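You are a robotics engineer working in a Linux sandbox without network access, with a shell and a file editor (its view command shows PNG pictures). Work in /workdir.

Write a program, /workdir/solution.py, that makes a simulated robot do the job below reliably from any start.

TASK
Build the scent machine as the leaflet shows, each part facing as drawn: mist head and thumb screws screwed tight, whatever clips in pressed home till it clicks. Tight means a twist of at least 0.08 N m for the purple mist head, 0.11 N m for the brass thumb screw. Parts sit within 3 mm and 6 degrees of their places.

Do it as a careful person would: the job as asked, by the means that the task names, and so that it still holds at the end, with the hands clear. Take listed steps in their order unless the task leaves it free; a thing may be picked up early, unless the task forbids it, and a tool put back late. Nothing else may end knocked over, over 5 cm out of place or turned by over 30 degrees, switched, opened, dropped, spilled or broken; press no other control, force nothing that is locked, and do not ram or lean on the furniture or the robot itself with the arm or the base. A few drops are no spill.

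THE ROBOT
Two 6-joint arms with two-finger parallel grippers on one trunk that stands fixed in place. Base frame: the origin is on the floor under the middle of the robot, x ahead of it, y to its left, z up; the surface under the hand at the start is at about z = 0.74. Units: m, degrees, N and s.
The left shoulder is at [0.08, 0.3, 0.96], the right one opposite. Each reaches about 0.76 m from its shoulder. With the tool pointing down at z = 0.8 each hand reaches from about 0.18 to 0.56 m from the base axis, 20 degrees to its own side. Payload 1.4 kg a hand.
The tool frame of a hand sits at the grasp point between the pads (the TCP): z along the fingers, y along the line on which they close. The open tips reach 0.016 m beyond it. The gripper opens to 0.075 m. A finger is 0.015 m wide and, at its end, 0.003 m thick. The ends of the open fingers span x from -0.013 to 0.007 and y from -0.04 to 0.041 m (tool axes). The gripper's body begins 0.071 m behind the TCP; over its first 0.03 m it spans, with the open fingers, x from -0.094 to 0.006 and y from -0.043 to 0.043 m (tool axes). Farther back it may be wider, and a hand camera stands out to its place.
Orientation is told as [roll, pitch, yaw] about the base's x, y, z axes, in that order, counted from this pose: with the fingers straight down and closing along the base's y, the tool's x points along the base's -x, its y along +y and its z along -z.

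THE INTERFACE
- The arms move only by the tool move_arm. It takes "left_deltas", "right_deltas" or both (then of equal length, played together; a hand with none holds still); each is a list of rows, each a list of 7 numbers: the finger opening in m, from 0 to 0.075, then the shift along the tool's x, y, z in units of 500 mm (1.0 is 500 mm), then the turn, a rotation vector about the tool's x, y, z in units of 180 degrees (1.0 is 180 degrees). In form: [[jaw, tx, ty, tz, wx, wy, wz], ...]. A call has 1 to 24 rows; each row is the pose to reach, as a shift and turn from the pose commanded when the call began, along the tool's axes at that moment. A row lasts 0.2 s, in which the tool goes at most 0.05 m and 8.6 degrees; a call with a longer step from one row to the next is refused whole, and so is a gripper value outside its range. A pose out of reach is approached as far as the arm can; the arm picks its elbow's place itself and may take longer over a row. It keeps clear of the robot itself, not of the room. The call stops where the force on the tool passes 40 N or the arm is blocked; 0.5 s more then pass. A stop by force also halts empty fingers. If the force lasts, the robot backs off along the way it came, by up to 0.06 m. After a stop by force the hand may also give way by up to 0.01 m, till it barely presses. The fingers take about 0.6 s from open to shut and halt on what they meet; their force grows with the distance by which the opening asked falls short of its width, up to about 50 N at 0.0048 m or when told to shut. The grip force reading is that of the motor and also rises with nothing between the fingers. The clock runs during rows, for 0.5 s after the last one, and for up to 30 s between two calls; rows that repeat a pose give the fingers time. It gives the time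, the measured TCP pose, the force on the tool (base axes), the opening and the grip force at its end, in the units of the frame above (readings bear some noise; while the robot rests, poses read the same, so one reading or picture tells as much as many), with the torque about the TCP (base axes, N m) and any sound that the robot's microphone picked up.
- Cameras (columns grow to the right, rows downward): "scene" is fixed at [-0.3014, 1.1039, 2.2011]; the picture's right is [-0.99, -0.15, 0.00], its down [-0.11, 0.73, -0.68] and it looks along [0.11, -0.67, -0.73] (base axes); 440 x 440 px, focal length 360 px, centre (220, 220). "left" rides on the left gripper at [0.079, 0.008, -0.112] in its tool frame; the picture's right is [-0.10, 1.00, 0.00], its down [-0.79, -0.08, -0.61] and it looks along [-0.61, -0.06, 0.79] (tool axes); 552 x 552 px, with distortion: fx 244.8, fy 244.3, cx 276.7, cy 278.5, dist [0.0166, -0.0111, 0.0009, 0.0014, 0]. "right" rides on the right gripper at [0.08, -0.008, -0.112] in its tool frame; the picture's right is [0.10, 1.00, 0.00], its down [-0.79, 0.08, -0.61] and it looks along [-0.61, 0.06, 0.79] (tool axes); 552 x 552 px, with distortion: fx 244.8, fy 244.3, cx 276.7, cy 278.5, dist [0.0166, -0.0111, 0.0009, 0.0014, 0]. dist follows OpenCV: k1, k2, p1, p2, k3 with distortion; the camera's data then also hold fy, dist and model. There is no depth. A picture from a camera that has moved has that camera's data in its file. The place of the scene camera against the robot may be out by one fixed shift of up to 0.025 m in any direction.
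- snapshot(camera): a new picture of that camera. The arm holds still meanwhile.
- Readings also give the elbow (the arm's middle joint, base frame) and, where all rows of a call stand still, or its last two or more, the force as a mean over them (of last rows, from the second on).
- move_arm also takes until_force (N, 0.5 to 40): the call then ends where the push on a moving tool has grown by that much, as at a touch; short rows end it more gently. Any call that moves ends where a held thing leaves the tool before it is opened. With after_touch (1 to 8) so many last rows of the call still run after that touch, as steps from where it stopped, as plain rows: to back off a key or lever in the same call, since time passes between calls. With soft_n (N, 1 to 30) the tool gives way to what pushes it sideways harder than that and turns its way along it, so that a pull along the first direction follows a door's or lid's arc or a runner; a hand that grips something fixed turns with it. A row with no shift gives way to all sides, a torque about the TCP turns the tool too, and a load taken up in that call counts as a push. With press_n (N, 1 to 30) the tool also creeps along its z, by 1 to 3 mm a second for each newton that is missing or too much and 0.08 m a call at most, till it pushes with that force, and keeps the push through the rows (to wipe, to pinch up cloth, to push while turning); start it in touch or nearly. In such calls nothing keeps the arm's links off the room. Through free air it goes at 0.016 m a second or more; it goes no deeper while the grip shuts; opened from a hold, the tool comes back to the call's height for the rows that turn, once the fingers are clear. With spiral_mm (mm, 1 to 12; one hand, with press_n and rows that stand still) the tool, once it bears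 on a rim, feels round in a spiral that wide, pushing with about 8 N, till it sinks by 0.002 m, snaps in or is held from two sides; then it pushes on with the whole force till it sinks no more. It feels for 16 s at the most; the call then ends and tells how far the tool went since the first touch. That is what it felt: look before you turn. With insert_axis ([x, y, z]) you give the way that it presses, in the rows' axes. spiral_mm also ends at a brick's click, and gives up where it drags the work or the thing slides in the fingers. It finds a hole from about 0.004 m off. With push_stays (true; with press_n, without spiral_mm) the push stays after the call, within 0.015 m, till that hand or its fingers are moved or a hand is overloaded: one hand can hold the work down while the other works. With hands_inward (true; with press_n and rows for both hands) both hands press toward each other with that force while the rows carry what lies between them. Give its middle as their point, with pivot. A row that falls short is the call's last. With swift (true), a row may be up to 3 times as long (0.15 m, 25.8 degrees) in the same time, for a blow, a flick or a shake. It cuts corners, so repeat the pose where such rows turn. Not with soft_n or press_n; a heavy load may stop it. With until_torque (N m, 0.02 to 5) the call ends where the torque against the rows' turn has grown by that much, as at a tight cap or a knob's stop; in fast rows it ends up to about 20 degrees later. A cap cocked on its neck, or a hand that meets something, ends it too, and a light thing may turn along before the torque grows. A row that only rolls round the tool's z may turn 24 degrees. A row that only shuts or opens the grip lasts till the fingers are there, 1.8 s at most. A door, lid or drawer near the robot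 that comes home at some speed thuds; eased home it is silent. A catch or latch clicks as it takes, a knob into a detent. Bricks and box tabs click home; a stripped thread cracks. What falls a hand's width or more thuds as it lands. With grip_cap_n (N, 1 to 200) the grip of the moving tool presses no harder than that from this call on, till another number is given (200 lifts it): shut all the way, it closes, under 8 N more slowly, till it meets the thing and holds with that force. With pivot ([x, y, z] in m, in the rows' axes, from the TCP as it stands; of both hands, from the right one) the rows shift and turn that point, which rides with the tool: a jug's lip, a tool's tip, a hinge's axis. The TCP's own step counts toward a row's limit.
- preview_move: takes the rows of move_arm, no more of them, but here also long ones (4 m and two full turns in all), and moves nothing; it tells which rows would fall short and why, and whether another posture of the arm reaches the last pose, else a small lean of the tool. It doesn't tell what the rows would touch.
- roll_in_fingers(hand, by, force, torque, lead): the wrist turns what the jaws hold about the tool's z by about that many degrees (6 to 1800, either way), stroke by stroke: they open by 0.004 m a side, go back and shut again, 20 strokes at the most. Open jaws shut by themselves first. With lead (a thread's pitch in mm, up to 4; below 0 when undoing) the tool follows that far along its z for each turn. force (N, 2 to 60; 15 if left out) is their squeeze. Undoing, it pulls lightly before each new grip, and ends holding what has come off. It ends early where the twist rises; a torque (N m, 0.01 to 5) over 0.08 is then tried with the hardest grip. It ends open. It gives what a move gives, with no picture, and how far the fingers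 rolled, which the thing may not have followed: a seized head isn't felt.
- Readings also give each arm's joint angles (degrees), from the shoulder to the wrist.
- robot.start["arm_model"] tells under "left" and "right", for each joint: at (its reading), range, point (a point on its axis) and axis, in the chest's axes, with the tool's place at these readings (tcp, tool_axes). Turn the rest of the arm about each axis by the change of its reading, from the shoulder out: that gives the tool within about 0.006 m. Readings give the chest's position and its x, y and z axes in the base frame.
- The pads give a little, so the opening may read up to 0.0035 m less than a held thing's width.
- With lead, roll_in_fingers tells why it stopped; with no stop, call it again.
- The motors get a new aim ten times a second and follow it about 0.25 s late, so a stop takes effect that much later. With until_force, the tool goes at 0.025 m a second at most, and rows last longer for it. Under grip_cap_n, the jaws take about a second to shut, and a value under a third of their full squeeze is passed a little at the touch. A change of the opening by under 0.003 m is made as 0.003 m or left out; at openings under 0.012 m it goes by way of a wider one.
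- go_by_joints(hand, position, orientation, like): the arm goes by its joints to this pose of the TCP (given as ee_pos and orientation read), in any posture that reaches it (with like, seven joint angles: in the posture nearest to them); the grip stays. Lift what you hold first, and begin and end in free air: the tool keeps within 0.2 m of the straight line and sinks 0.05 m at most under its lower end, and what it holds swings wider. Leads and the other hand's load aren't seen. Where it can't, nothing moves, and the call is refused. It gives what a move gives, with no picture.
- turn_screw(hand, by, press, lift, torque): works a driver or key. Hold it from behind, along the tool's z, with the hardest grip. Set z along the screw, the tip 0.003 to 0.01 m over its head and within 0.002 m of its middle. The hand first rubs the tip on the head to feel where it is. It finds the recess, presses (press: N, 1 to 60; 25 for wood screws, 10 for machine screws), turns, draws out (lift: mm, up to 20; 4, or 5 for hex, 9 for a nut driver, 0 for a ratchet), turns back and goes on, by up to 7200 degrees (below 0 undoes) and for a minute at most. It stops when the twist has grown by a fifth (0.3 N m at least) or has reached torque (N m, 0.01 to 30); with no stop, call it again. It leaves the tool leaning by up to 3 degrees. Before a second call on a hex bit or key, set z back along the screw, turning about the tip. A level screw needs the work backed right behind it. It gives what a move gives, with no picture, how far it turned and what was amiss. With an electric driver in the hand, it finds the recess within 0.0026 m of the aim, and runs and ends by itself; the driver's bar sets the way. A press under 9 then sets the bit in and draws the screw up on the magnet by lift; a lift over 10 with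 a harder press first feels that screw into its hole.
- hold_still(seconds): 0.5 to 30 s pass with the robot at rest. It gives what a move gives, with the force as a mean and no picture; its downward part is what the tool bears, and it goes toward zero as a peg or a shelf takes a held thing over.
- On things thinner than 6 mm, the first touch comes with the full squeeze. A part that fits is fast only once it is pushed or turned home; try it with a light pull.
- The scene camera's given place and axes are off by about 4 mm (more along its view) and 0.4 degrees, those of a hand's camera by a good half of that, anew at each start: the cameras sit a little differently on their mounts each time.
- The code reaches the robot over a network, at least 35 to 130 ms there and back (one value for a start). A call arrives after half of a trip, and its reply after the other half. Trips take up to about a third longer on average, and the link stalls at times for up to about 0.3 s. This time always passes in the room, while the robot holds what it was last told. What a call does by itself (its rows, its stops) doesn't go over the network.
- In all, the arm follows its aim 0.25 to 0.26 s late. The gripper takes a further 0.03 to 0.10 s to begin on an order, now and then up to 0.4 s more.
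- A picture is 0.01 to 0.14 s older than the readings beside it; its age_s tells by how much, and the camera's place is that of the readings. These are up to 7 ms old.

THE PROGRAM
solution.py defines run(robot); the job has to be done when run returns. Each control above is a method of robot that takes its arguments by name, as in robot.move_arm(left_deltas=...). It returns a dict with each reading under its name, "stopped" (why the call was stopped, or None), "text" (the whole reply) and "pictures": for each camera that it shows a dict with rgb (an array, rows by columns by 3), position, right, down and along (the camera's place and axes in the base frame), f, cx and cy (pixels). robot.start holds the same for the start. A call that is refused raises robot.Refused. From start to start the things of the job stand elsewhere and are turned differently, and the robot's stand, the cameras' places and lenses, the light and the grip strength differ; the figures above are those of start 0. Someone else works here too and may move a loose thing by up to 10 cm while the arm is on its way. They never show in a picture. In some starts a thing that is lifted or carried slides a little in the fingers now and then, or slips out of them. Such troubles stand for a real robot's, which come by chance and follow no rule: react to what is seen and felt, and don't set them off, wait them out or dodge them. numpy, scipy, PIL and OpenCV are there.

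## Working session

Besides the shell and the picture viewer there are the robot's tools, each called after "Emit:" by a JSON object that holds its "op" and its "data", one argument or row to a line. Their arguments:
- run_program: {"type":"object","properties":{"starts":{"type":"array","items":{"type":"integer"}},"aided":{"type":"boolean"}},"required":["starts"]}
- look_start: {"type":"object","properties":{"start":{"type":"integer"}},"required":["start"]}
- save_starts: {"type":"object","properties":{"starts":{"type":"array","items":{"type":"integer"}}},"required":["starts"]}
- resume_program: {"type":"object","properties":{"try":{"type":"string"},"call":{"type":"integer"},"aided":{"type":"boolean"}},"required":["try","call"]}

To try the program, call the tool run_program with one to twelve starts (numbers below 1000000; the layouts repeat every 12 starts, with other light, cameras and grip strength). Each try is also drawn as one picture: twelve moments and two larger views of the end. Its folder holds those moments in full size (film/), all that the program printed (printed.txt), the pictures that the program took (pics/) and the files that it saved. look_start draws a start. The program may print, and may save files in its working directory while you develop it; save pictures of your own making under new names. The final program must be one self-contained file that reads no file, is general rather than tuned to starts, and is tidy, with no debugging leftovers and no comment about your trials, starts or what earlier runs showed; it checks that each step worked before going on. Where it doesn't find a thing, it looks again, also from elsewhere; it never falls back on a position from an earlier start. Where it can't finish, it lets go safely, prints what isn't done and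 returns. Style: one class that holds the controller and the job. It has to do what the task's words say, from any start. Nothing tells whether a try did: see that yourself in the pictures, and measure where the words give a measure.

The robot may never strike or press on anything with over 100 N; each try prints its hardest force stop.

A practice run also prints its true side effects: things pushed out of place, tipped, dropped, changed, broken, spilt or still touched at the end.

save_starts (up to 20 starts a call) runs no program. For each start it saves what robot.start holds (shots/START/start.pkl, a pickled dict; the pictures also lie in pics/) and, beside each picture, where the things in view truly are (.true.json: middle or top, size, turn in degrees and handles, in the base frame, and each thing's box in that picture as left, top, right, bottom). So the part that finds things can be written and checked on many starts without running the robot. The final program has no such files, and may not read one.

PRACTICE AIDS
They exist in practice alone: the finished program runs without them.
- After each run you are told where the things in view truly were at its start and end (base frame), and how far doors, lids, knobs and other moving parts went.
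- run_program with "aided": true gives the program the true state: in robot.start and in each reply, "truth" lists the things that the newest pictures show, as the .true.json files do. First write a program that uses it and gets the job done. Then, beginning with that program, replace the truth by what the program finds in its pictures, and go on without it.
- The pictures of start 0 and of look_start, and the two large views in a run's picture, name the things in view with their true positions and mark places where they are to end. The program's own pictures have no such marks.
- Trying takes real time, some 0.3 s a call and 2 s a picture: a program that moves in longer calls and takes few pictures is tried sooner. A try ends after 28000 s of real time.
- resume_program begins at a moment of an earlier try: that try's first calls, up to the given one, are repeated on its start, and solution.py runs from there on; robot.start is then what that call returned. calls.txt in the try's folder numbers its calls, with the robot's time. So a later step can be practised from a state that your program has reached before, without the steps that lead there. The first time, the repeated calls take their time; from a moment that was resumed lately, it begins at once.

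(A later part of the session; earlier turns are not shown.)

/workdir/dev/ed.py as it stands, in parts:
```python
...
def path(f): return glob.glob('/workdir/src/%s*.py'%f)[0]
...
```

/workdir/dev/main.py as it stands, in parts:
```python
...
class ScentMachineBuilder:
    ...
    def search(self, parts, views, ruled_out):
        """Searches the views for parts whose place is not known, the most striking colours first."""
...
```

Emit:
{"op": "run_program", "data": {
  "starts": [132,133,134,136,137,138,139,141,143]
}}

```text
start 132: the program ran to its end; ended at 2806 s after 1765 calls; force stops 0; side effects: none; picture: runs/065_start132/film.png
truly, at the start (base frame, m): scent machine chassis middle [0.51, -0.123, 0.784], turned 97.0 degrees; black fan middle [0.524, -0.286, 0.76], turned 25.0 degrees; yellow air filter middle [0.412, -0.449, 0.768], turned -90.0 degrees; air pump middle [0.628, -0.402, 0.771], turned -40.0 degrees; square oil bottle middle [0.567, -0.437, 0.769], turned 28.0 degrees; white cover middle [0.572, 0.185, 0.794], turned -90.0 degrees; blue cell middle [0.343, 0.3, 0.747], turned -69.0 degrees; blue cell middle [0.42, 0.18, 0.753], turned 40.0 degrees; blue cell middle [0.448, 0.268, 0.756], turned -90.0 degrees; blue cell middle [0.428, 0.103, 0.753], turned 107.0 degrees; red cell strap middle [0.467, 0.13, 0.751], turned 0.0 degrees; green circuit card middle [0.361, -0.555, 0.746], turned -76.0 degrees; orange air bridge middle [0.46, -0.416, 0.753], turned 100.0 degrees; purple mist head middle [0.593, -0.338, 0.761], turned -168.0 degrees; brass thumb screw middle [0.344, -0.45, 0.752], turned 67.0 degrees; silver nozzle middle [0.405, 0.333, 0.749], turned 165.0 degrees
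truly, at the end (base frame, m): scent machine chassis middle [0.39, -0.096, 0.784], turned -94.0 degrees; white cover middle [0.39, -0.096, 0.791], turned -94.0 degrees; purple mist head middle [0.411, -0.165, 0.804], turned -107.0 degrees; brass thumb screw middle [0.44, -0.065, 0.819], turned 161.0 degrees; brass thumb screw middle [0.336, -0.188, 0.819], turned -29.0 degrees; silver nozzle middle [0.411, -0.165, 0.829], turned 3.0 degrees; black timer wheel middle [0.34, -0.138, 0.827], turned -37.0 degrees; machine fittings board middle [0.512, -0.449, 0.763], turned -90.0 degrees; machine parts board middle [0.505, 0.184, 0.745], turned -89.0 degrees
 346 s: the cell is in.
 428 s: starting over, since the cell did not click.
 457 s: the cell is in.
 532 s: the cell is in.
 604 s: the cell is in.
 729 s: the card is in.
 804 s: the strap is in.
 832 s: starting over, since the right hand did not get through its move (stopped in row 12 (right hand): the held thing left the tool; the commanded pose is now the measured one).
 895 s: the filter is in.
 950 s: the fan is in.
 998 s: the bottle is in.
1046 s: the pump is in.
1106 s: the tube is in.
1177 s: the bridge is in.
1363 s: the mist head is in.
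1671 s: the cover is in.
2043 s: the screw is in.
2358 s: the screw is in.
2503 s: starting over, since the wheel did not click.
2538 s: starting over, since the wheel did not click.
2684 s: the wheel is in.
2727 s: starting over, since the nozzle has to be taken in another way.
2802 s: the nozzle is in.
2802 s: the scent machine is built.

start 133: the program ran to its end; ended at 1866 s after 1056 calls; force stops 0; side effects: none; picture: runs/065_start133/film.png
truly, at the start (base frame, m): scent machine chassis middle [0.575, -0.076, 0.784], turned 43.0 degrees; black fan middle [0.544, -0.309, 0.766], turned -104.0 degrees; yellow air filter middle [0.453, -0.375, 0.768], turned -90.0 degrees; air pump middle [0.395, -0.315, 0.765], turned 93.0 degrees; white suction tube middle [0.67, -0.288, 0.769], turned -111.0 degrees; white cover middle [0.622, 0.235, 0.794], turned -90.0 degrees; blue cell middle [0.404, 0.299, 0.755], turned 14.0 degrees; blue cell middle [0.46, 0.052, 0.747], turned 35.0 degrees; blue cell middle [0.384, 0.195, 0.747], turned 25.0 degrees; blue cell middle [0.499, 0.335, 0.758], turned -4.0 degrees; red cell strap middle [0.517, 0.18, 0.751], turned 0.0 degrees; orange air bridge middle [0.494, -0.279, 0.753], turned 55.0 degrees; purple mist head middle [0.605, -0.406, 0.761], turned -170.0 degrees; brass thumb screw middle [0.423, -0.495, 0.758], turned 59.0 degrees; brass thumb screw middle [0.666, -0.446, 0.758], turned -125.0 degrees; silver nozzle middle [0.501, 0.089, 0.749], turned -149.0 degrees
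truly, at the end (base frame, m): scent machine chassis middle [0.433, -0.075, 0.784], turned -89.0 degrees; black fan middle [0.544, -0.309, 0.766], turned -104.0 degrees; yellow air filter middle [0.453, -0.375, 0.768], turned -90.0 degrees; air pump middle [0.395, -0.315, 0.765], turned 93.0 degrees; square oil bottle middle [0.48, -0.448, 0.769], turned 180.0 degrees; white suction tube middle [0.67, -0.288, 0.769], turned -111.0 degrees; white cover middle [0.632, 0.197, 0.794], turned -101.0 degrees; blue cell middle [0.47, 0.0, 0.763], turned -89.0 degrees; blue cell middle [0.419, 0.0, 0.763], turned -90.0 degrees; blue cell middle [0.444, 0.0, 0.763], turned -90.0 degrees; blue cell middle [0.393, -0.001, 0.763], turned -88.0 degrees; red cell strap middle [0.509, 0.165, 0.751], turned -10.0 degrees; green circuit card middle [0.408, -0.153, 0.76], turned -77.0 degrees; orange air bridge middle [0.494, -0.279, 0.753], turned 55.0 degrees; purple mist head middle [0.605, -0.406, 0.761], turned -170.0 degrees; brass thumb screw middle [0.423, -0.495, 0.758], turned 59.0 degrees
 483 s: the cell is in.
 560 s: the cell is in.
 670 s: the cell is in.
 744 s: the cell is in.
 827 s: starting over, since the card is held the wrong way round.
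 886 s: starting over, since the fingers shut to 56 mm on the card.
 914 s: starting over, since the fingers shut to 0 mm on the card.
 946 s: starting over, since the card has slipped out.
 978 s: starting over, since the card has slipped out.
1007 s: starting over, since the fingers shut to 10 mm on the card.
1011 s: starting over, since the left hand did not get through its move (None).
1039 s: starting over, since the fingers shut to 54 mm on the card.
1091 s: starting over, since the card has slipped out.
1143 s: starting over, since the card has slipped out.
1175 s: starting over, since the fingers shut to 10 mm on the card.
1178 s: starting over, since the left hand did not get through its move (None).
1208 s: starting over, since the card has slipped out.
1244 s: starting over, since the card has slipped out.
1335 s: starting over, since the right hand did not get through its move (stopped in row 3 (right hand): the held thing left the tool; the commanded pose is now the measured one).
1856 s: starting over, since the right hand did not get through its move (stopped in row 1 (right hand): the held thing left the tool; the commanded pose is now the measured one).
1856 s: giving up, since the card could not be fitted. Not done: card, strap, filter, fan, bottle, pump, tube, bridge, mist head, cover, screw, screw, wheel, nozzle.

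start 134: the program ran to its end; ended at 2888 s after 1725 calls; force stops 0; side effects: none; picture: runs/065_start134/film.png
truly, at the start (base frame, m): scent machine chassis middle [0.586, 0.016, 0.784], turned -174.0 degrees; black fan middle [0.573, -0.178, 0.766], turned -137.0 degrees; yellow air filter middle [0.453, -0.275, 0.768], turned -90.0 degrees; air pump middle [0.5, -0.233, 0.771], turned 98.0 degrees; square oil bottle middle [0.573, -0.339, 0.769], turned -124.0 degrees; white suction tube middle [0.62, -0.176, 0.751], turned -6.0 degrees; white cover middle [0.622, 0.335, 0.794], turned -90.0 degrees; blue cell middle [0.449, 0.295, 0.753], turned 59.0 degrees; blue cell middle [0.522, 0.483, 0.747], turned 9.0 degrees; blue cell middle [0.612, 0.492, 0.747], turned -5.0 degrees; blue cell middle [0.434, 0.435, 0.758], turned 67.0 degrees; red cell strap middle [0.517, 0.28, 0.751], turned 0.0 degrees; green circuit card middle [0.41, -0.137, 0.747], turned -69.0 degrees; orange air bridge middle [0.512, -0.121, 0.747], turned 3.0 degrees; purple mist head middle [0.711, -0.27, 0.755], turned -100.0 degrees; brass thumb screw middle [0.396, -0.312, 0.752], turned 52.0 degrees
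truly, at the end (base frame, m): scent machine chassis middle [0.437, 0.042, 0.784], turned -89.0 degrees; white cover middle [0.436, 0.043, 0.791], turned -89.0 degrees; brass thumb screw middle [0.39, -0.054, 0.819], turned 38.0 degrees; brass thumb screw middle [0.484, 0.077, 0.819], turned -75.0 degrees; silver nozzle middle [0.463, -0.025, 0.829], turned -24.0 degrees; black timer wheel middle [0.39, -0.003, 0.827], turned 50.0 degrees; machine parts board middle [0.553, 0.335, 0.745], turned -90.0 degrees; machine fittings board middle [0.552, -0.275, 0.763], turned -90.0 degrees
 465 s: the cell is in.
 541 s: the cell is in.
 693 s: the cell is in.
 784 s: the cell is in.
 885 s: the card is in.
 945 s: the strap is in.
1011 s: the filter is in.
1100 s: the fan is in.
1146 s: the bottle is in.
1227 s: the pump is in.
1352 s: the tube is in.
1462 s: the bridge is in.
1490 s: starting over, since the fingers shut to 50 mm on the mist head.
1538 s: starting over, since the mist head is not where it was.
1768 s: the mist head is in.
1840 s: the cover is in.
2033 s: starting over, since the screw does not sit in its place.
2388 s: the screw is in.
2734 s: the screw is in.
2827 s: the wheel is in.
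2882 s: the nozzle is in.
2882 s: the scent machine is built.

start 136: the program ran to its end; ended at 2649 s after 1530 calls; force stops 0; side effects: none; picture: runs/065_start136/film.png
truly, at the start (base frame, m): scent machine chassis middle [0.559, -0.075, 0.784], turned -162.0 degrees; black fan middle [0.434, -0.394, 0.763], turned 92.0 degrees; yellow air filter middle [0.455, -0.375, 0.768], turned -90.0 degrees; air pump middle [0.712, -0.359, 0.765], turned -33.0 degrees; square oil bottle middle [0.551, -0.335, 0.769], turned 39.0 degrees; white suction tube middle [0.408, -0.515, 0.763], turned -135.0 degrees; white cover middle [0.623, 0.238, 0.794], turned -92.0 degrees; blue cell middle [0.569, 0.388, 0.747], turned -13.0 degrees; blue cell middle [0.483, 0.367, 0.758], turned 60.0 degrees; blue cell middle [0.4, 0.166, 0.754], turned -161.0 degrees; blue cell middle [0.377, 0.193, 0.747], turned 116.0 degrees; red cell strap middle [0.517, 0.187, 0.751], turned -2.0 degrees; green circuit card middle [0.571, -0.237, 0.746], turned 169.0 degrees; orange air bridge middle [0.705, -0.229, 0.747], turned -178.0 degrees; purple mist head middle [0.496, -0.34, 0.761], turned 14.0 degrees; brass thumb screw middle [0.575, -0.481, 0.758], turned -87.0 degrees
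truly, at the end (base frame, m): scent machine chassis middle [0.431, -0.087, 0.784], turned -89.0 degrees; white cover middle [0.431, -0.087, 0.791], turned -90.0 degrees; brass thumb screw middle [0.384, -0.184, 0.819], turned -25.0 degrees; brass thumb screw middle [0.479, -0.053, 0.819], turned 89.0 degrees; silver nozzle middle [0.456, -0.154, 0.829], turned 106.0 degrees; black timer wheel middle [0.385, -0.133, 0.827], turned 29.0 degrees; machine fittings board middle [0.553, -0.375, 0.763], turned -90.0 degrees; machine parts board middle [0.554, 0.241, 0.745], turned -92.0 degrees
 417 s: the cell is in.
 484 s: the cell is in.
 592 s: the cell is in.
 701 s: the cell is in.
 828 s: the card is in.
 926 s: the strap is in.
1025 s: the filter is in.
1129 s: the fan is in.
1220 s: the bottle is in.
1282 s: the pump is in.
1358 s: the tube is in.
1419 s: the bridge is in.
1600 s: the mist head is in.
1667 s: the cover is in.
2079 s: the screw is in.
2464 s: the screw is in.
2528 s: the wheel is in.
2570 s: starting over, since the nozzle has to be taken in another way.
2644 s: the nozzle is in.
2644 s: the scent machine is built.

start 137: the program ran to its end; ended at 2828 s after 1670 calls; force stops 0; side effects: none; picture: runs/065_start137/film.png
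truly, at the start (base frame, m): scent machine chassis middle [0.604, -0.113, 0.784], turned -119.0 degrees; black fan middle [0.563, -0.44, 0.766], turned -47.0 degrees; yellow air filter middle [0.44, -0.427, 0.768], turned -90.0 degrees; air pump middle [0.712, -0.397, 0.765], turned -30.0 degrees; square oil bottle middle [0.556, -0.516, 0.769], turned -12.0 degrees; white suction tube middle [0.604, -0.409, 0.769], turned -67.0 degrees; white cover middle [0.622, 0.185, 0.794], turned -90.0 degrees; blue cell middle [0.519, 0.247, 0.758], turned 119.0 degrees; blue cell middle [0.4, 0.329, 0.747], turned 175.0 degrees; blue cell middle [0.46, 0.046, 0.754], turned -84.0 degrees; blue cell middle [0.393, 0.175, 0.752], turned -153.0 degrees; red cell strap middle [0.517, 0.13, 0.751], turned 0.0 degrees; green circuit card middle [0.524, -0.383, 0.75], turned 167.0 degrees; orange air bridge middle [0.55, -0.343, 0.753], turned -5.0 degrees; purple mist head middle [0.41, -0.239, 0.755], turned 88.0 degrees; brass thumb screw middle [0.624, -0.474, 0.758], turned -48.0 degrees
truly, at the end (base frame, m): scent machine chassis middle [0.44, -0.078, 0.784], turned -92.0 degrees; white cover middle [0.44, -0.078, 0.791], turned -92.0 degrees; brass thumb screw middle [0.389, -0.172, 0.819], turned -26.0 degrees; brass thumb screw middle [0.489, -0.046, 0.819], turned -33.0 degrees; silver nozzle middle [0.462, -0.147, 0.829], turned -139.0 degrees; black timer wheel middle [0.391, -0.121, 0.827], turned -152.0 degrees; machine fittings board middle [0.539, -0.428, 0.763], turned -90.0 degrees
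 392 s: the cell is in.
 509 s: the cell is in.
 615 s: the cell is in.
 702 s: the cell is in.
 916 s: the card is in.
1017 s: the strap is in.
1107 s: the filter is in.
1198 s: the fan is in.
1251 s: the bottle is in.
1339 s: the pump is in.
1408 s: the tube is in.
1505 s: the bridge is in.
1580 s: starting over, since the mist head does not sit in its place.
1816 s: the mist head is in.
1920 s: the cover is in.
2313 s: the screw is in.
2651 s: the screw is in.
2754 s: the wheel is in.
2823 s: the nozzle is in.
2823 s: the scent machine is built.

start 138: the program ran to its end; ended at 2495 s after 1480 calls; force stops 0; side effects: none; picture: runs/065_start138/film.png
truly, at the start (base frame, m): scent machine chassis middle [0.52, 0.075, 0.784], turned 175.0 degrees; black fan middle [0.413, -0.368, 0.76], turned 175.0 degrees; yellow air filter middle [0.453, -0.225, 0.768], turned -90.0 degrees; air pump middle [0.593, -0.132, 0.771], turned 96.0 degrees; square oil bottle middle [0.637, -0.323, 0.769], turned -56.0 degrees; white suction tube middle [0.562, -0.183, 0.769], turned 133.0 degrees; white cover middle [0.622, 0.385, 0.794], turned -90.0 degrees; blue cell middle [0.395, 0.401, 0.747], turned 104.0 degrees; blue cell middle [0.465, 0.413, 0.753], turned 43.0 degrees; blue cell middle [0.386, 0.533, 0.747], turned 24.0 degrees; red cell strap middle [0.488, 0.236, 0.745], turned 88.0 degrees; green circuit card middle [0.392, -0.082, 0.744], turned -141.0 degrees; orange air bridge middle [0.65, -0.261, 0.753], turned 173.0 degrees; purple mist head middle [0.514, -0.179, 0.761], turned -34.0 degrees; brass thumb screw middle [0.696, -0.083, 0.752], turned 30.0 degrees; brass thumb screw middle [0.399, -0.219, 0.752], turned -164.0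 degrees
truly, at the end (base frame, m): scent machine chassis middle [0.442, 0.118, 0.784], turned -88.0 degrees; white cover middle [0.442, 0.118, 0.791], turned -88.0 degrees; brass thumb screw middle [0.397, 0.021, 0.819], turned -17.0 degrees; brass thumb screw middle [0.489, 0.154, 0.819], turned -142.0 degrees; silver nozzle middle [0.47, 0.051, 0.829], turned -123.0 degrees; black timer wheel middle [0.397, 0.072, 0.827], turned -172.0 degrees; machine parts board middle [0.553, 0.385, 0.745], turned -90.0 degrees; machine fittings board middle [0.553, -0.225, 0.763], turned -90.0 degrees
 400 s: the cell is in.
 472 s: the cell is in.
 590 s: the cell is in.
 602 s: starting over, since the cell is not where it was.
 682 s: the cell is in.
 766 s: the card is in.
 838 s: the strap is in.
 934 s: the filter is in.
1022 s: the fan is in.
1076 s: the bottle is in.
1129 s: the pump is in.
1210 s: the tube is in.
1315 s: the bridge is in.
1548 s: the mist head is in.
1612 s: the cover is in.
1645 s: starting over, since the screw cannot be put in as it is held.
2008 s: the screw is in.
2364 s: the screw is in.
2423 s: the wheel is in.
2490 s: the nozzle is in.
2490 s: the scent machine is built.

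start 139: the program ran to its end; ended at 2418 s after 1489 calls; force stops 0; side effects: none; picture: runs/065_start139/film.png
truly, at the start (base frame, m): scent machine chassis middle [0.536, -0.005, 0.784], turned -30.0 degrees; black fan middle [0.612, -0.446, 0.766], turned -31.0 degrees; air pump middle [0.692, -0.396, 0.771], turned -61.0 degrees; square oil bottle middle [0.622, -0.238, 0.769], turned -156.0 degrees; white suction tube middle [0.404, -0.195, 0.763], turned -110.0 degrees; white cover middle [0.622, 0.285, 0.794], turned -90.0 degrees; blue cell middle [0.47, 0.402, 0.758], turned 136.0 degrees; blue cell middle [0.438, 0.316, 0.755], turned 161.0 degrees; blue cell middle [0.448, 0.121, 0.747], turned 0.0 degrees; blue cell middle [0.528, 0.368, 0.756], turned -90.0 degrees; red cell strap middle [0.517, 0.23, 0.751], turned 0.0 degrees; green circuit card middle [0.534, -0.181, 0.744], turned 4.0 degrees; orange air bridge middle [0.557, -0.287, 0.753], turned 35.0 degrees; purple mist head middle [0.605, -0.348, 0.761], turned 152.0 degrees; brass thumb screw middle [0.704, -0.175, 0.752], turned 98.0 degrees; brass thumb screw middle [0.403, -0.322, 0.752], turned -86.0 degrees
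truly, at the end (base frame, m): scent machine chassis middle [0.436, 0.02, 0.784], turned -89.0 degrees; white cover middle [0.436, 0.02, 0.791], turned -89.0 degrees; brass thumb screw middle [0.39, -0.077, 0.819], turned 132.0 degrees; silver nozzle middle [0.462, -0.048, 0.829], turned -80.0 degrees; black timer wheel middle [0.39, -0.026, 0.827], turned 90.0 degrees; machine parts board middle [0.553, 0.284, 0.745], turned -90.0 degrees; machine fittings board middle [0.582, -0.338, 0.763], turned -88.0 degrees
 506 s: the cell is in.
 579 s: the cell is in.
 646 s: the cell is in.
 712 s: the cell is in.
 800 s: the card is in.
 862 s: the strap is in.
 946 s: the filter is in.
1035 s: the fan is in.
1079 s: the bottle is in.
1128 s: the pump is in.
1199 s: the tube is in.
1289 s: the bridge is in.
1468 s: the mist head is in.
1541 s: the cover is in.
1934 s: the screw is in.
2299 s: the screw is in.
2358 s: the wheel is in.
2412 s: the nozzle is in.
2412 s: the scent machine is built.

start 141: the program ran to its end; ended at 2589 s after 1617 calls; force stops 0; side effects: none; picture: runs/065_start141/film.png
truly, at the start (base frame, m): scent machine chassis middle [0.532, -0.069, 0.784], turned 109.0 degrees; black fan middle [0.639, -0.338, 0.766], turned -105.0 degrees; yellow air filter middle [0.453, -0.375, 0.768], turned -90.0 degrees; air pump middle [0.709, -0.322, 0.765], turned -132.0 degrees; square oil bottle middle [0.499, -0.34, 0.769], turned -159.0 degrees; white suction tube middle [0.501, -0.288, 0.769], turned -125.0 degrees; white cover middle [0.622, 0.235, 0.794], turned -90.0 degrees; blue cell middle [0.396, 0.297, 0.753], turned -176.0 degrees; blue cell middle [0.471, 0.349, 0.758], turned -90.0 degrees; blue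 cell middle [0.456, 0.251, 0.753], turned -18.0 degrees; blue cell middle [0.489, 0.074, 0.747], turned -179.0 degrees; red cell strap middle [0.519, 0.199, 0.751], turned 166.0 degrees; green circuit card middle [0.703, -0.407, 0.746], turned 90.0 degrees; orange air bridge middle [0.578, -0.381, 0.753], turned -35.0 degrees; purple mist head middle [0.61, -0.466, 0.761], turned -133.0 degrees; brass thumb screw middle [0.398, -0.253, 0.752], turned 115.0 degrees
truly, at the end (base frame, m): scent machine chassis middle [0.438, -0.065, 0.784], turned -91.0 degrees; white cover middle [0.437, -0.065, 0.791], turned -91.0 degrees; brass thumb screw middle [0.388, -0.16, 0.819], turned 80.0 degrees; brass thumb screw middle [0.487, -0.032, 0.819], turned -31.0 degrees; silver nozzle middle [0.461, -0.133, 0.829], turned 87.0 degrees; black timer wheel middle [0.39, -0.109, 0.827], turned -8.0 degrees; machine fittings board middle [0.553, -0.375, 0.763], turned -90.0 degrees; machine parts board middle [0.552, 0.235, 0.745], turned -90.0 degrees
 334 s: the cell is in.
 402 s: the cell is in.
 519 s: the cell is in.
 601 s: the cell is in.
 634 s: starting over, since the card has to be taken in another way.
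 657 s: starting over, since the fingers shut to 10 mm on the card.
 871 s: the card is in.
 926 s: the strap is in.
 983 s: the filter is in.
1192 s: the fan is in.
1248 s: the bottle is in.
1297 s: the pump is in.
1368 s: the tube is in.
1433 s: the bridge is in.
1650 s: the mist head is in.
1747 s: the cover is in.
2105 s: the screw is in.
2411 s: the screw is in.
2469 s: the wheel is in.
2513 s: starting over, since the nozzle has to be taken in another way.
2584 s: the nozzle is in.
2584 s: the scent machine is built.

start 143: the program ran to its end; ended at 2745 s after 1646 calls; force stops 0; side effects: none; picture: runs/065_start143/film.png
truly, at the start (base frame, m): scent machine chassis middle [0.587, 0.073, 0.784], turned -116.0 degrees; black fan middle [0.572, -0.387, 0.746], turned 6.0 degrees; yellow air filter middle [0.453, -0.225, 0.768], turned -90.0 degrees; air pump middle [0.597, -0.138, 0.771], turned -80.0 degrees; square oil bottle middle [0.657, -0.304, 0.769], turned 72.0 degrees; white suction tube middle [0.415, -0.221, 0.773], turned 169.0 degrees; white cover middle [0.622, 0.385, 0.794], turned -90.0 degrees; blue cell middle [0.521, 0.528, 0.747], turned 10.0 degrees; blue cell middle [0.565, 0.235, 0.747], turned 177.0 degrees; blue cell middle [0.419, 0.553, 0.747], turned -140.0 degrees; red cell strap middle [0.517, 0.33, 0.751], turned 0.0 degrees; green circuit card middle [0.551, -0.119, 0.75], turned -41.0 degrees; orange air bridge middle [0.509, -0.166, 0.753], turned -104.0 degrees; purple mist head middle [0.479, -0.303, 0.761], turned 25.0 degrees; brass thumb screw middle [0.462, -0.371, 0.752], turned 155.0 degrees; silver nozzle middle [0.467, 0.393, 0.755], turned 94.0 degrees
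truly, at the end (base frame, m): scent machine chassis middle [0.432, 0.034, 0.784], turned -90.0 degrees; white cover middle [0.432, 0.034, 0.791], turned -90.0 degrees; brass thumb screw middle [0.384, -0.062, 0.819], turned 107.0 degrees; brass thumb screw middle [0.479, 0.068, 0.819], turned 24.0 degrees; silver nozzle middle [0.457, -0.035, 0.828], turned -174.0 degrees; black timer wheel middle [0.385, -0.011, 0.827], turned -26.0 degrees; machine parts board middle [0.555, 0.377, 0.745], turned -89.0 degrees
 346 s: the cell is in.
 449 s: the cell is in.
 526 s: the cell is in.
 598 s: the cell is in.
 657 s: starting over, since the fingers shut to 56 mm on the card.
 839 s: the card is in.
 903 s: the strap is in.
 969 s: the filter is in.
1063 s: the fan is in.
1161 s: the bottle is in.
1208 s: the pump is in.
1289 s: the tube is in.
1351 s: the bridge is in.
1552 s: the mist head is in.
1618 s: the cover is in.
1954 s: the screw is in.
2192 s: starting over, since the screw does not go in.
2577 s: the screw is in.
2673 s: the wheel is in.
2740 s: the nozzle is in.
2740 s: the scent machine is built.
```

```bash
cd /workdir && cmp solution.py /tmp/sol_064.py && cmp solution.py runs/065_start132/solution.py && echo "solution.py is the file of run 065"; ls runs | tail -9; ls runs/065_start132/film; cat > /tmp/m.py <<'EOF'
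import numpy as np
# end truth as printed by the run: chassis(x,y,yaw), cover, screws, nozzle, wheel
E={135:((399,-115,-93),(399,-115,791),[(346,-208,819),(449,-84,819)],(420,-184,829),(350,-157,827)),
132:((390,-96,-94),(390,-96,791),[(336,-188,819),(440,-65,819)],(411,-165,829),(340,-138,827)),
134:((437,42,-89),(436,43,791),[(390,-54,819),(484,77,819)],(463,-25,829),(390,-3,827)),
136:((431,-87,-89),(431,-87,791),[(384,-184,819),(479,-53,819)],(456,-154,829),(385,-133,827)),
137:((440,-78,-92),(440,-78,791),[(389,-172,819),(489,-46,819)],(462,-147,829),(391,-121,827)),
138:((442,118,-88),(442,118,791),[(397,21,819),(489,154,819)],(470,51,829),(397,72,827)),
139:((436,20,-89),(436,20,791),[(390,-77,819)],(462,-48,829),(390,-26,827)),
141:((438,-65,-91),(437,-65,791),[(388,-160,819),(487,-32,819)],(461,-133,829),(390,-109,827)),
143:((432,34,-90),(432,34,791),[(384,-62,819),(479,68,819)],(457,-35,828),(385,-11,827))}
for s,(c,cov,sc,no,wh) in E.items():
    a=np.radians(c[2]);R=np.array([[np.cos(a),np.sin(a)],[-np.sin(a),np.cos(a)]])
    f=lambda p:'(%4.0f,%4.0f,%d)'%(*(R@(np.array(p[:2])-c[:2])),p[2])
    print(s,'cover',f(cov),'nozzle',f(no),'wheel',f(wh),'screws',*map(f,sc))
EOF
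python3 /tmp/m.py; sed -n 14,32p src/f_grasp.py; grep -n "SCREW_POSTS =" src/*.py
python3 - <<'EOF'
import cv2,glob,numpy as np,os
T=[]
for r in ['063_start135']+['065_start%d'%s for s in (132,133,134,136,137,138,139,141,143)]:
    P=sorted((p for p in glob.glob('/workdir/runs/%s/pics/*.png'%r)),key=lambda p:int(os.path.basename(p).split('_')[0]))
    for p in P[-2:]:
        im=cv2.resize(cv2.imread(p)[0:400,76:476],(300,300),interpolation=cv2.INTER_AREA);cv2.putText(im,r[-3:],(4,18),0,.6,(0,255,255),2);T.append(im)
cv2.imwrite('/workdir/pics/ends.png',np.vstack([np.hstack(T[k:k+4]) for k in range(0,20,4)]))
EOF
```

```text
solution.py is the file of run 065
065_start132
065_start133
065_start134
065_start136
065_start137
065_start138
065_start139
065_start141
065_start143
00_0s.png
01_68s.png
02_129s.png
03_282s.png
04_444s.png
05_681s.png
06_979s.png
07_1209s.png
08_1491s.png
09_1943s.png
10_2394s.png
11_2806s.png
135 cover (   0,   0,791) nozzle (  68,  25,829) wheel (  45, -47,827) screws (  96, -48,819) ( -34,  48,819)
132 cover (   0,   0,791) nozzle (  67,  26,829) wheel (  45, -47,827) screws (  96, -47,819) ( -34,  48,819)
134 cover (  -1,  -1,791) nozzle (  67,  25,829) wheel (  44, -48,827) screws (  95, -49,819) ( -34,  48,819)
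136 cover (   0,   0,791) nozzle (  67,  24,829) wheel (  45, -47,827) screws (  96, -49,819) ( -33,  49,819)
137 cover (   0,   0,791) nozzle (  68,  24,829) wheel (  45, -47,827) screws (  96, -48,819) ( -34,  48,819)
138 cover (   0,   0,791) nozzle (  68,  26,829) wheel (  44, -47,827) screws (  95, -48,819) ( -34,  48,819)
139 cover (   0,   0,791) nozzle (  68,  25,829) wheel (  45, -47,827) screws (  96, -48,819)
141 cover (   0,  -1,791) nozzle (  68,  24,829) wheel (  45, -47,827) screws (  96, -48,819) ( -34,  48,819)
143 cover (   0,   0,791) nozzle (  69,  25,828) wheel (  45, -47,827) screws (  96, -48,819) ( -34,  47,819)


STEPS = [step_of("cell", -74.9, y, 23.2, 12.5, 6, 5.5, tip=5, clips=True) for y in (-38.25, 38.25, -12.75, 12.75)] + [
    step_of("card", 66, -20, 27, 8.5, 4.5, 3, tip=6, clips=True, pushes=9),
    step_of("strap", -75, 0, 35.5, 7, 1.5, clips=True, pushes=2),
    step_of("filter", -8, -46, 24, 12, drop=3, tip=6),
    step_of("fan", -8, -22, 24, 12, drop=3, tip=6),
    step_of("bottle", 68, 25, 27, 12, tip=7),
    step_of("pump", -12, 18, 29, 12, tip=8),
    step_of("tube", 68, 25, 35, 38.5, drop=12),
    step_of("bridge", 5, 18, 54, 7, 1, clips=True, pushes=2),
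    step_of("mist head", 68, 25, 64, 18.5, 6, 6, twist=0.08, thread=720),
    step_of("cover", 0, 0, 3, 86, tip=3),
    *(step_of("screw", x, y, 79, 12, 4, 4, twist=0.11, thread=2185) for x, y in SCREW_POSTS),
    step_of("wheel", 45, -47, 87, 8, 2.5, 2, clips=True, pushes=2),
    step_of("nozzle", 68, 25, 89, 8.5, 5.5, 1, clips=True, pushes=4),
]
ALL_ROUND = np.arange(0, 360, 10)
ROUND, HALF_TURN = about("z", ALL_ROUND), about("z", [0, 180])
src/b_shapes.py:4:SCREW_POSTS = (-34, 48), (96, -48)
```

View /workdir/pics/ends.png

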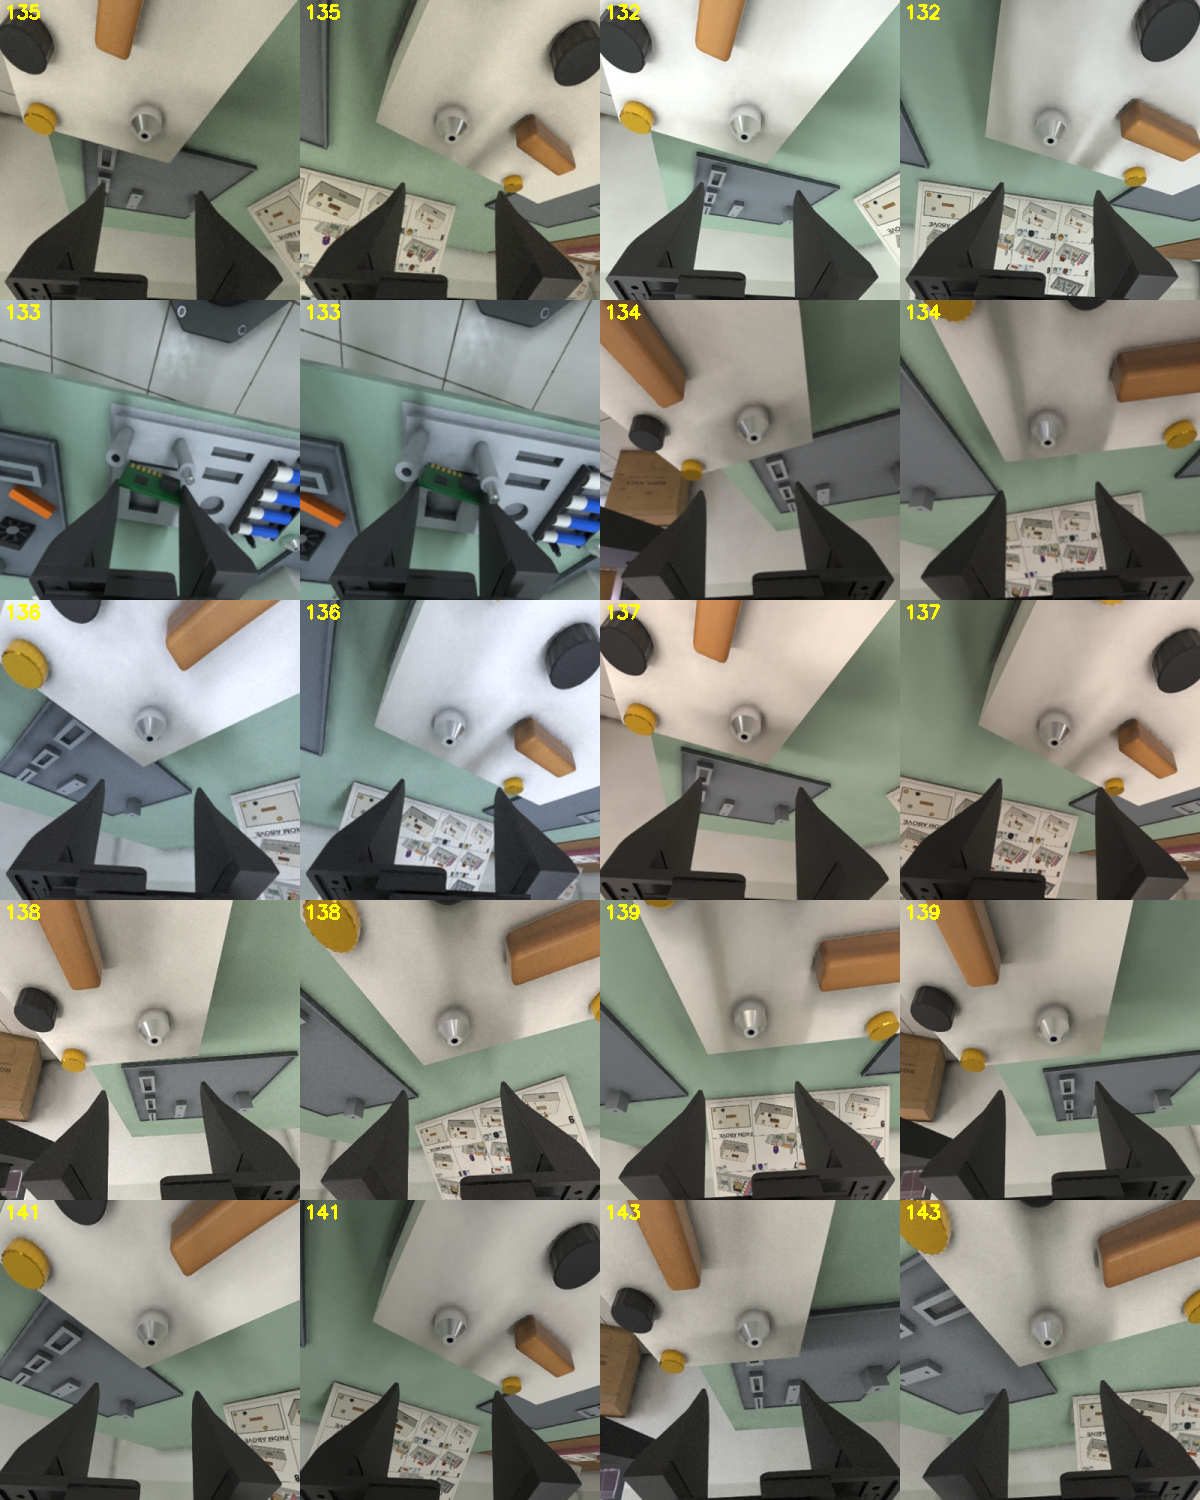

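Emit:
{"op": "run_program", "data": {
  "starts": [140,142,147]
}}

```text
start 140: the program ran to its end; ended at 2207 s after 1376 calls; force stops 0; side effects: none; picture: runs/066_start140/film.png
truly, at the start (base frame, m): scent machine chassis middle [0.506, 0.051, 0.784], turned -93.0 degrees; black fan middle [0.401, -0.284, 0.76], turned 106.0 degrees; air pump middle [0.53, -0.134, 0.765], turned -171.0 degrees; square oil bottle middle [0.61, -0.298, 0.769], turned 176.0 degrees; white cover middle [0.622, 0.349, 0.794], turned -89.0 degrees; blue cell middle [0.393, 0.465, 0.747], turned -81.0 degrees; blue cell middle [0.467, 0.429, 0.756], turned -89.0 degrees; blue cell middle [0.386, 0.295, 0.747], turned 133.0 degrees; blue cell middle [0.546, 0.496, 0.747], turned 0.0 degrees; red cell strap middle [0.518, 0.292, 0.751], turned 1.0 degrees; green circuit card middle [0.448, -0.121, 0.744], turned -113.0 degrees; orange air bridge middle [0.617, -0.184, 0.753], turned -9.0 degrees; purple mist head middle [0.686, -0.133, 0.755], turned -12.0 degrees; brass thumb screw middle [0.663, -0.352, 0.758], turned 167.0 degrees; brass thumb screw middle [0.619, -0.364, 0.758], turned -34.0 degrees; silver nozzle middle [0.477, 0.377, 0.755], turned -105.0 degrees
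truly, at the end (base frame, m): scent machine chassis middle [0.44, 0.079, 0.784], turned -91.0 degrees; white cover middle [0.44, 0.079, 0.791], turned -91.0 degrees; brass thumb screw middle [0.39, -0.017, 0.819], turned -158.0 degrees; silver nozzle middle [0.463, 0.01, 0.829], turned 51.0 degrees; black timer wheel middle [0.392, 0.034, 0.827], turned 78.0 degrees; machine parts board middle [0.553, 0.348, 0.745], turned -89.0 degrees
 360 s: the cell is in.
 471 s: the cell is in.
 533 s: the cell is in.
 604 s: the cell is in.
 701 s: the card is in.
 752 s: the strap is in.
 848 s: the filter is in.
 935 s: the fan is in.
 988 s: the bottle is in.
1040 s: the pump is in.
1119 s: the tube is in.
1181 s: the bridge is in.
1386 s: the mist head is in.
1444 s: the cover is in.
1772 s: the screw is in.
2084 s: the screw is in.
2142 s: the wheel is in.
2202 s: the nozzle is in.
2202 s: the scent machine is built.

start 142: the program ran to its end; ended at 2587 s after 1514 calls; force stops 0; side effects: none; picture: runs/066_start142/film.png
truly, at the start (base frame, m): scent machine chassis middle [0.566, -0.055, 0.784], turned -6.0 degrees; black fan middle [0.451, -0.322, 0.766], turned 74.0 degrees; air pump middle [0.443, -0.374, 0.771], turned 125.0 degrees; square oil bottle middle [0.538, -0.33, 0.769], turned -90.0 degrees; white suction tube middle [0.649, -0.228, 0.763], turned 72.0 degrees; white cover middle [0.572, 0.235, 0.794], turned -90.0 degrees; blue cell middle [0.343, 0.294, 0.752], turned 147.0 degrees; blue cell middle [0.422, 0.252, 0.753], turned -147.0 degrees; blue cell middle [0.43, 0.378, 0.747], turned 1.0 degrees; blue cell middle [0.478, 0.318, 0.756], turned -90.0 degrees; red cell strap middle [0.467, 0.18, 0.751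], turned 0.0 degrees; green circuit card middle [0.345, -0.269, 0.745], turned 75.0 degrees; orange air bridge middle [0.56, -0.433, 0.753], turned 177.0 degrees; purple mist head middle [0.625, -0.475, 0.761], turned 51.0 degrees; brass thumb screw middle [0.624, -0.339, 0.758], turned 33.0 degrees; brass thumb screw middle [0.356, -0.496, 0.752], turned 110.0 degrees
truly, at the end (base frame, m): scent machine chassis middle [0.392, -0.088, 0.784], turned -90.0 degrees; white cover middle [0.392, -0.087, 0.791], turned -90.0 degrees; brass thumb screw middle [0.44, -0.054, 0.819], turned 6.0 degrees; brass thumb screw middle [0.344, -0.184, 0.819], turned -136.0 degrees; silver nozzle middle [0.416, -0.155, 0.829], turned 88.0 degrees; black timer wheel middle [0.345, -0.133, 0.827], turned 85.0 degrees; machine fittings board middle [0.502, -0.373, 0.763], turned -91.0 degrees; machine parts board middle [0.503, 0.235, 0.745], turned -90.0 degrees
 405 s: the cell is in.
 510 s: the cell is in.
 601 s: the cell is in.
 719 s: the cell is in.
 757 s: starting over, since the card cannot be handed over as it is held.
 904 s: the card is in.
 975 s: the strap is in.
1031 s: the filter is in.
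1129 s: the fan is in.
1189 s: the bottle is in.
1239 s: the pump is in.
1249 s: starting over, since the tube is not where it was.
1350 s: the tube is in.
1431 s: the bridge is in.
1663 s: the mist head is in.
1730 s: the cover is in.
2083 s: the screw is in.
2413 s: the screw is in.
2472 s: the wheel is in.
2512 s: starting over, since the nozzle has to be taken in another way.
2583 s: the nozzle is in.
2583 s: the scent machine is built.

start 147: the program ran to its end; ended at 4260 s after 2069 calls; force stops 0; side effects: none; picture: runs/066_start147/film.png
truly, at the start (base frame, m): scent machine chassis middle [0.537, -0.105, 0.784], turned 160.0 degrees; black fan middle [0.662, -0.35, 0.746], turned -56.0 degrees; yellow air filter middle [0.396, -0.413, 0.768], turned -89.0 degrees; air pump middle [0.661, -0.455, 0.765], turned 24.0 degrees; square oil bottle middle [0.562, -0.358, 0.769], turned 97.0 degrees; white suction tube middle [0.378, -0.536, 0.769], turned 54.0 degrees; white cover middle [0.572, 0.185, 0.794], turned -90.0 degrees; blue cell middle [0.447, 0.219, 0.753], turned 13.0 degrees; blue cell middle [0.381, 0.219, 0.756], turned 96.0 degrees; blue cell middle [0.398, 0.351, 0.747], turned 167.0 degrees; blue cell middle [0.478, 0.268, 0.756], turned -90.0 degrees; red cell strap middle [0.467, 0.13, 0.751], turned 0.0 degrees; green circuit card middle [0.496, -0.32, 0.75], turned 71.0 degrees; orange air bridge middle [0.578, -0.502, 0.753], turned 88.0 degrees; purple mist head middle [0.517, -0.433, 0.761], turned -5.0 degrees; brass thumb screw middle [0.368, -0.355, 0.758], turned -166.0 degrees
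truly, at the end (base frame, m): scent machine chassis middle [0.402, -0.114, 0.784], turned -92.0 degrees; black fan middle [0.38, -0.107, 0.767], turned -97.0 degrees; yellow air filter middle [0.357, -0.104, 0.764], turned 87.0 degrees; air pump middle [0.661, -0.455, 0.765], turned 24.0 degrees; square oil bottle middle [0.514, -0.381, 0.769], turned 101.0 degrees; white suction tube middle [0.378, -0.536, 0.769], turned 54.0 degrees; white cover middle [0.572, 0.18, 0.794], turned -90.0 degrees; blue cell middle [0.392, -0.038, 0.763], turned -92.0 degrees; blue cell middle [0.367, -0.037, 0.763], turned -92.0 degrees; blue cell middle [0.418, -0.039, 0.763], turned -92.0 degrees; blue cell middle [0.443, -0.04, 0.763], turned -92.0 degrees; red cell strap middle [0.405, -0.039, 0.776], turned 88.0 degrees; green circuit card middle [0.375, -0.179, 0.766], turned -93.0 degrees; orange air bridge middle [0.578, -0.502, 0.753], turned 87.0 degrees; purple mist head middle [0.517, -0.433, 0.761], turned -5.0 degrees; black timer wheel middle [0.53, 0.037, 0.747], turned -172.0 degrees
 363 s: the cell is in.
 431 s: the cell is in.
 501 s: the cell is in.
 659 s: the cell is in.
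 702 s: starting over, since the card is not where it was.
 792 s: starting over, since the card cannot be handed over as it is held.
 902 s: the card is in.
 972 s: the strap is in.
1030 s: the filter is in.
1154 s: starting over, since the fan does not sit in its place.
1276 s: starting over, since the fan is not where it was.
1416 s: starting over, since there was no way to take the fan.
1539 s: starting over, since the fingers shut to 0 mm on the fan.
1961 s: starting over, since the fan is not where it was.
2236 s: looking from elsewhere, since the left hand did not get through its move (None).
2408 s: starting over, since the fan is not to be found.
2605 s: looking from elsewhere, since the left hand did not get through its move (None).
2732 s: starting over, since the fan is not to be found.
2892 s: starting over, since the fingers shut to 0 mm on the fan.
2941 s: starting over, since the fan is not where it was.
2999 s: starting over, since the fingers shut to 0 mm on the fan.
3034 s: starting over, since the fingers shut to 0 mm on the fan.
3268 s: starting over, since the fingers shut to 0 mm on the fan.
3324 s: looking from elsewhere, since the right hand did not get through its move (None).
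3574 s: looking from elsewhere, since the left hand did not get through its move (None).
3722 s: starting over, since the fingers shut to 0 mm on the fan.
3748 s: starting over, since the fan is not where it was.
3855 s: starting over, since the fan is not where it was.
4256 s: starting over, since the fan is not to be found.
4256 s: giving up, since the fan could not be fitted. Not done: fan, bottle, pump, tube, bridge, mist head, cover, screw, screw, wheel, nozzle.
```

```bash
cd /workdir && python3 - <<'EOF'
import cv2,glob,numpy as np,os,re
def pics(d):
    S=[float(l.split()[1]) for l in open(d+'/calls.txt') if 'snapshot' in l]
    P=sorted((p for p in glob.glob(d+'/pics/*.png') if not os.path.basename(p).startswith('000')),key=lambda p:int(os.path.basename(p).split('_')[0]))
    return list(zip(S,P))
def tile(p,label,n=250):
    im=cv2.resize(cv2.imread(p)[0:380,86:466],(n,n),interpolation=cv2.INTER_AREA);cv2.putText(im,label,(4,16),0,.5,(0,255,255),1);return im
def sheet(T,c,name):
    while len(T)%c:T.append(T[0]*0)
    cv2.imwrite('pics/'+name,np.vstack([np.hstack(T[k:k+c]) for k in range(0,len(T),c)]))
T=[]
for d in sorted(glob.glob('runs/06[5-9]_start*')):
    txt=open(d+'/printed.txt').read();L=pics(d)
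    for what in ('mist head is in','nozzle is in'):
        m=re.search(r'(\d+) s: the '+what,txt)
        if m:T.append(tile([p for t,p in L if t<=int(m[1])+0.6][-1],d[-3:]+' '+what[:6]))
sheet(T,6,'ends.png')
L=[(t,p) for t,p in pics('runs/065_start133') if 744<t<1340]
sheet([tile(p,'%d s'%t,187) for t,p in L[::max(1,len(L)//40)][:48]],8,'m.png')
EOF
```

```text
(no output)
```

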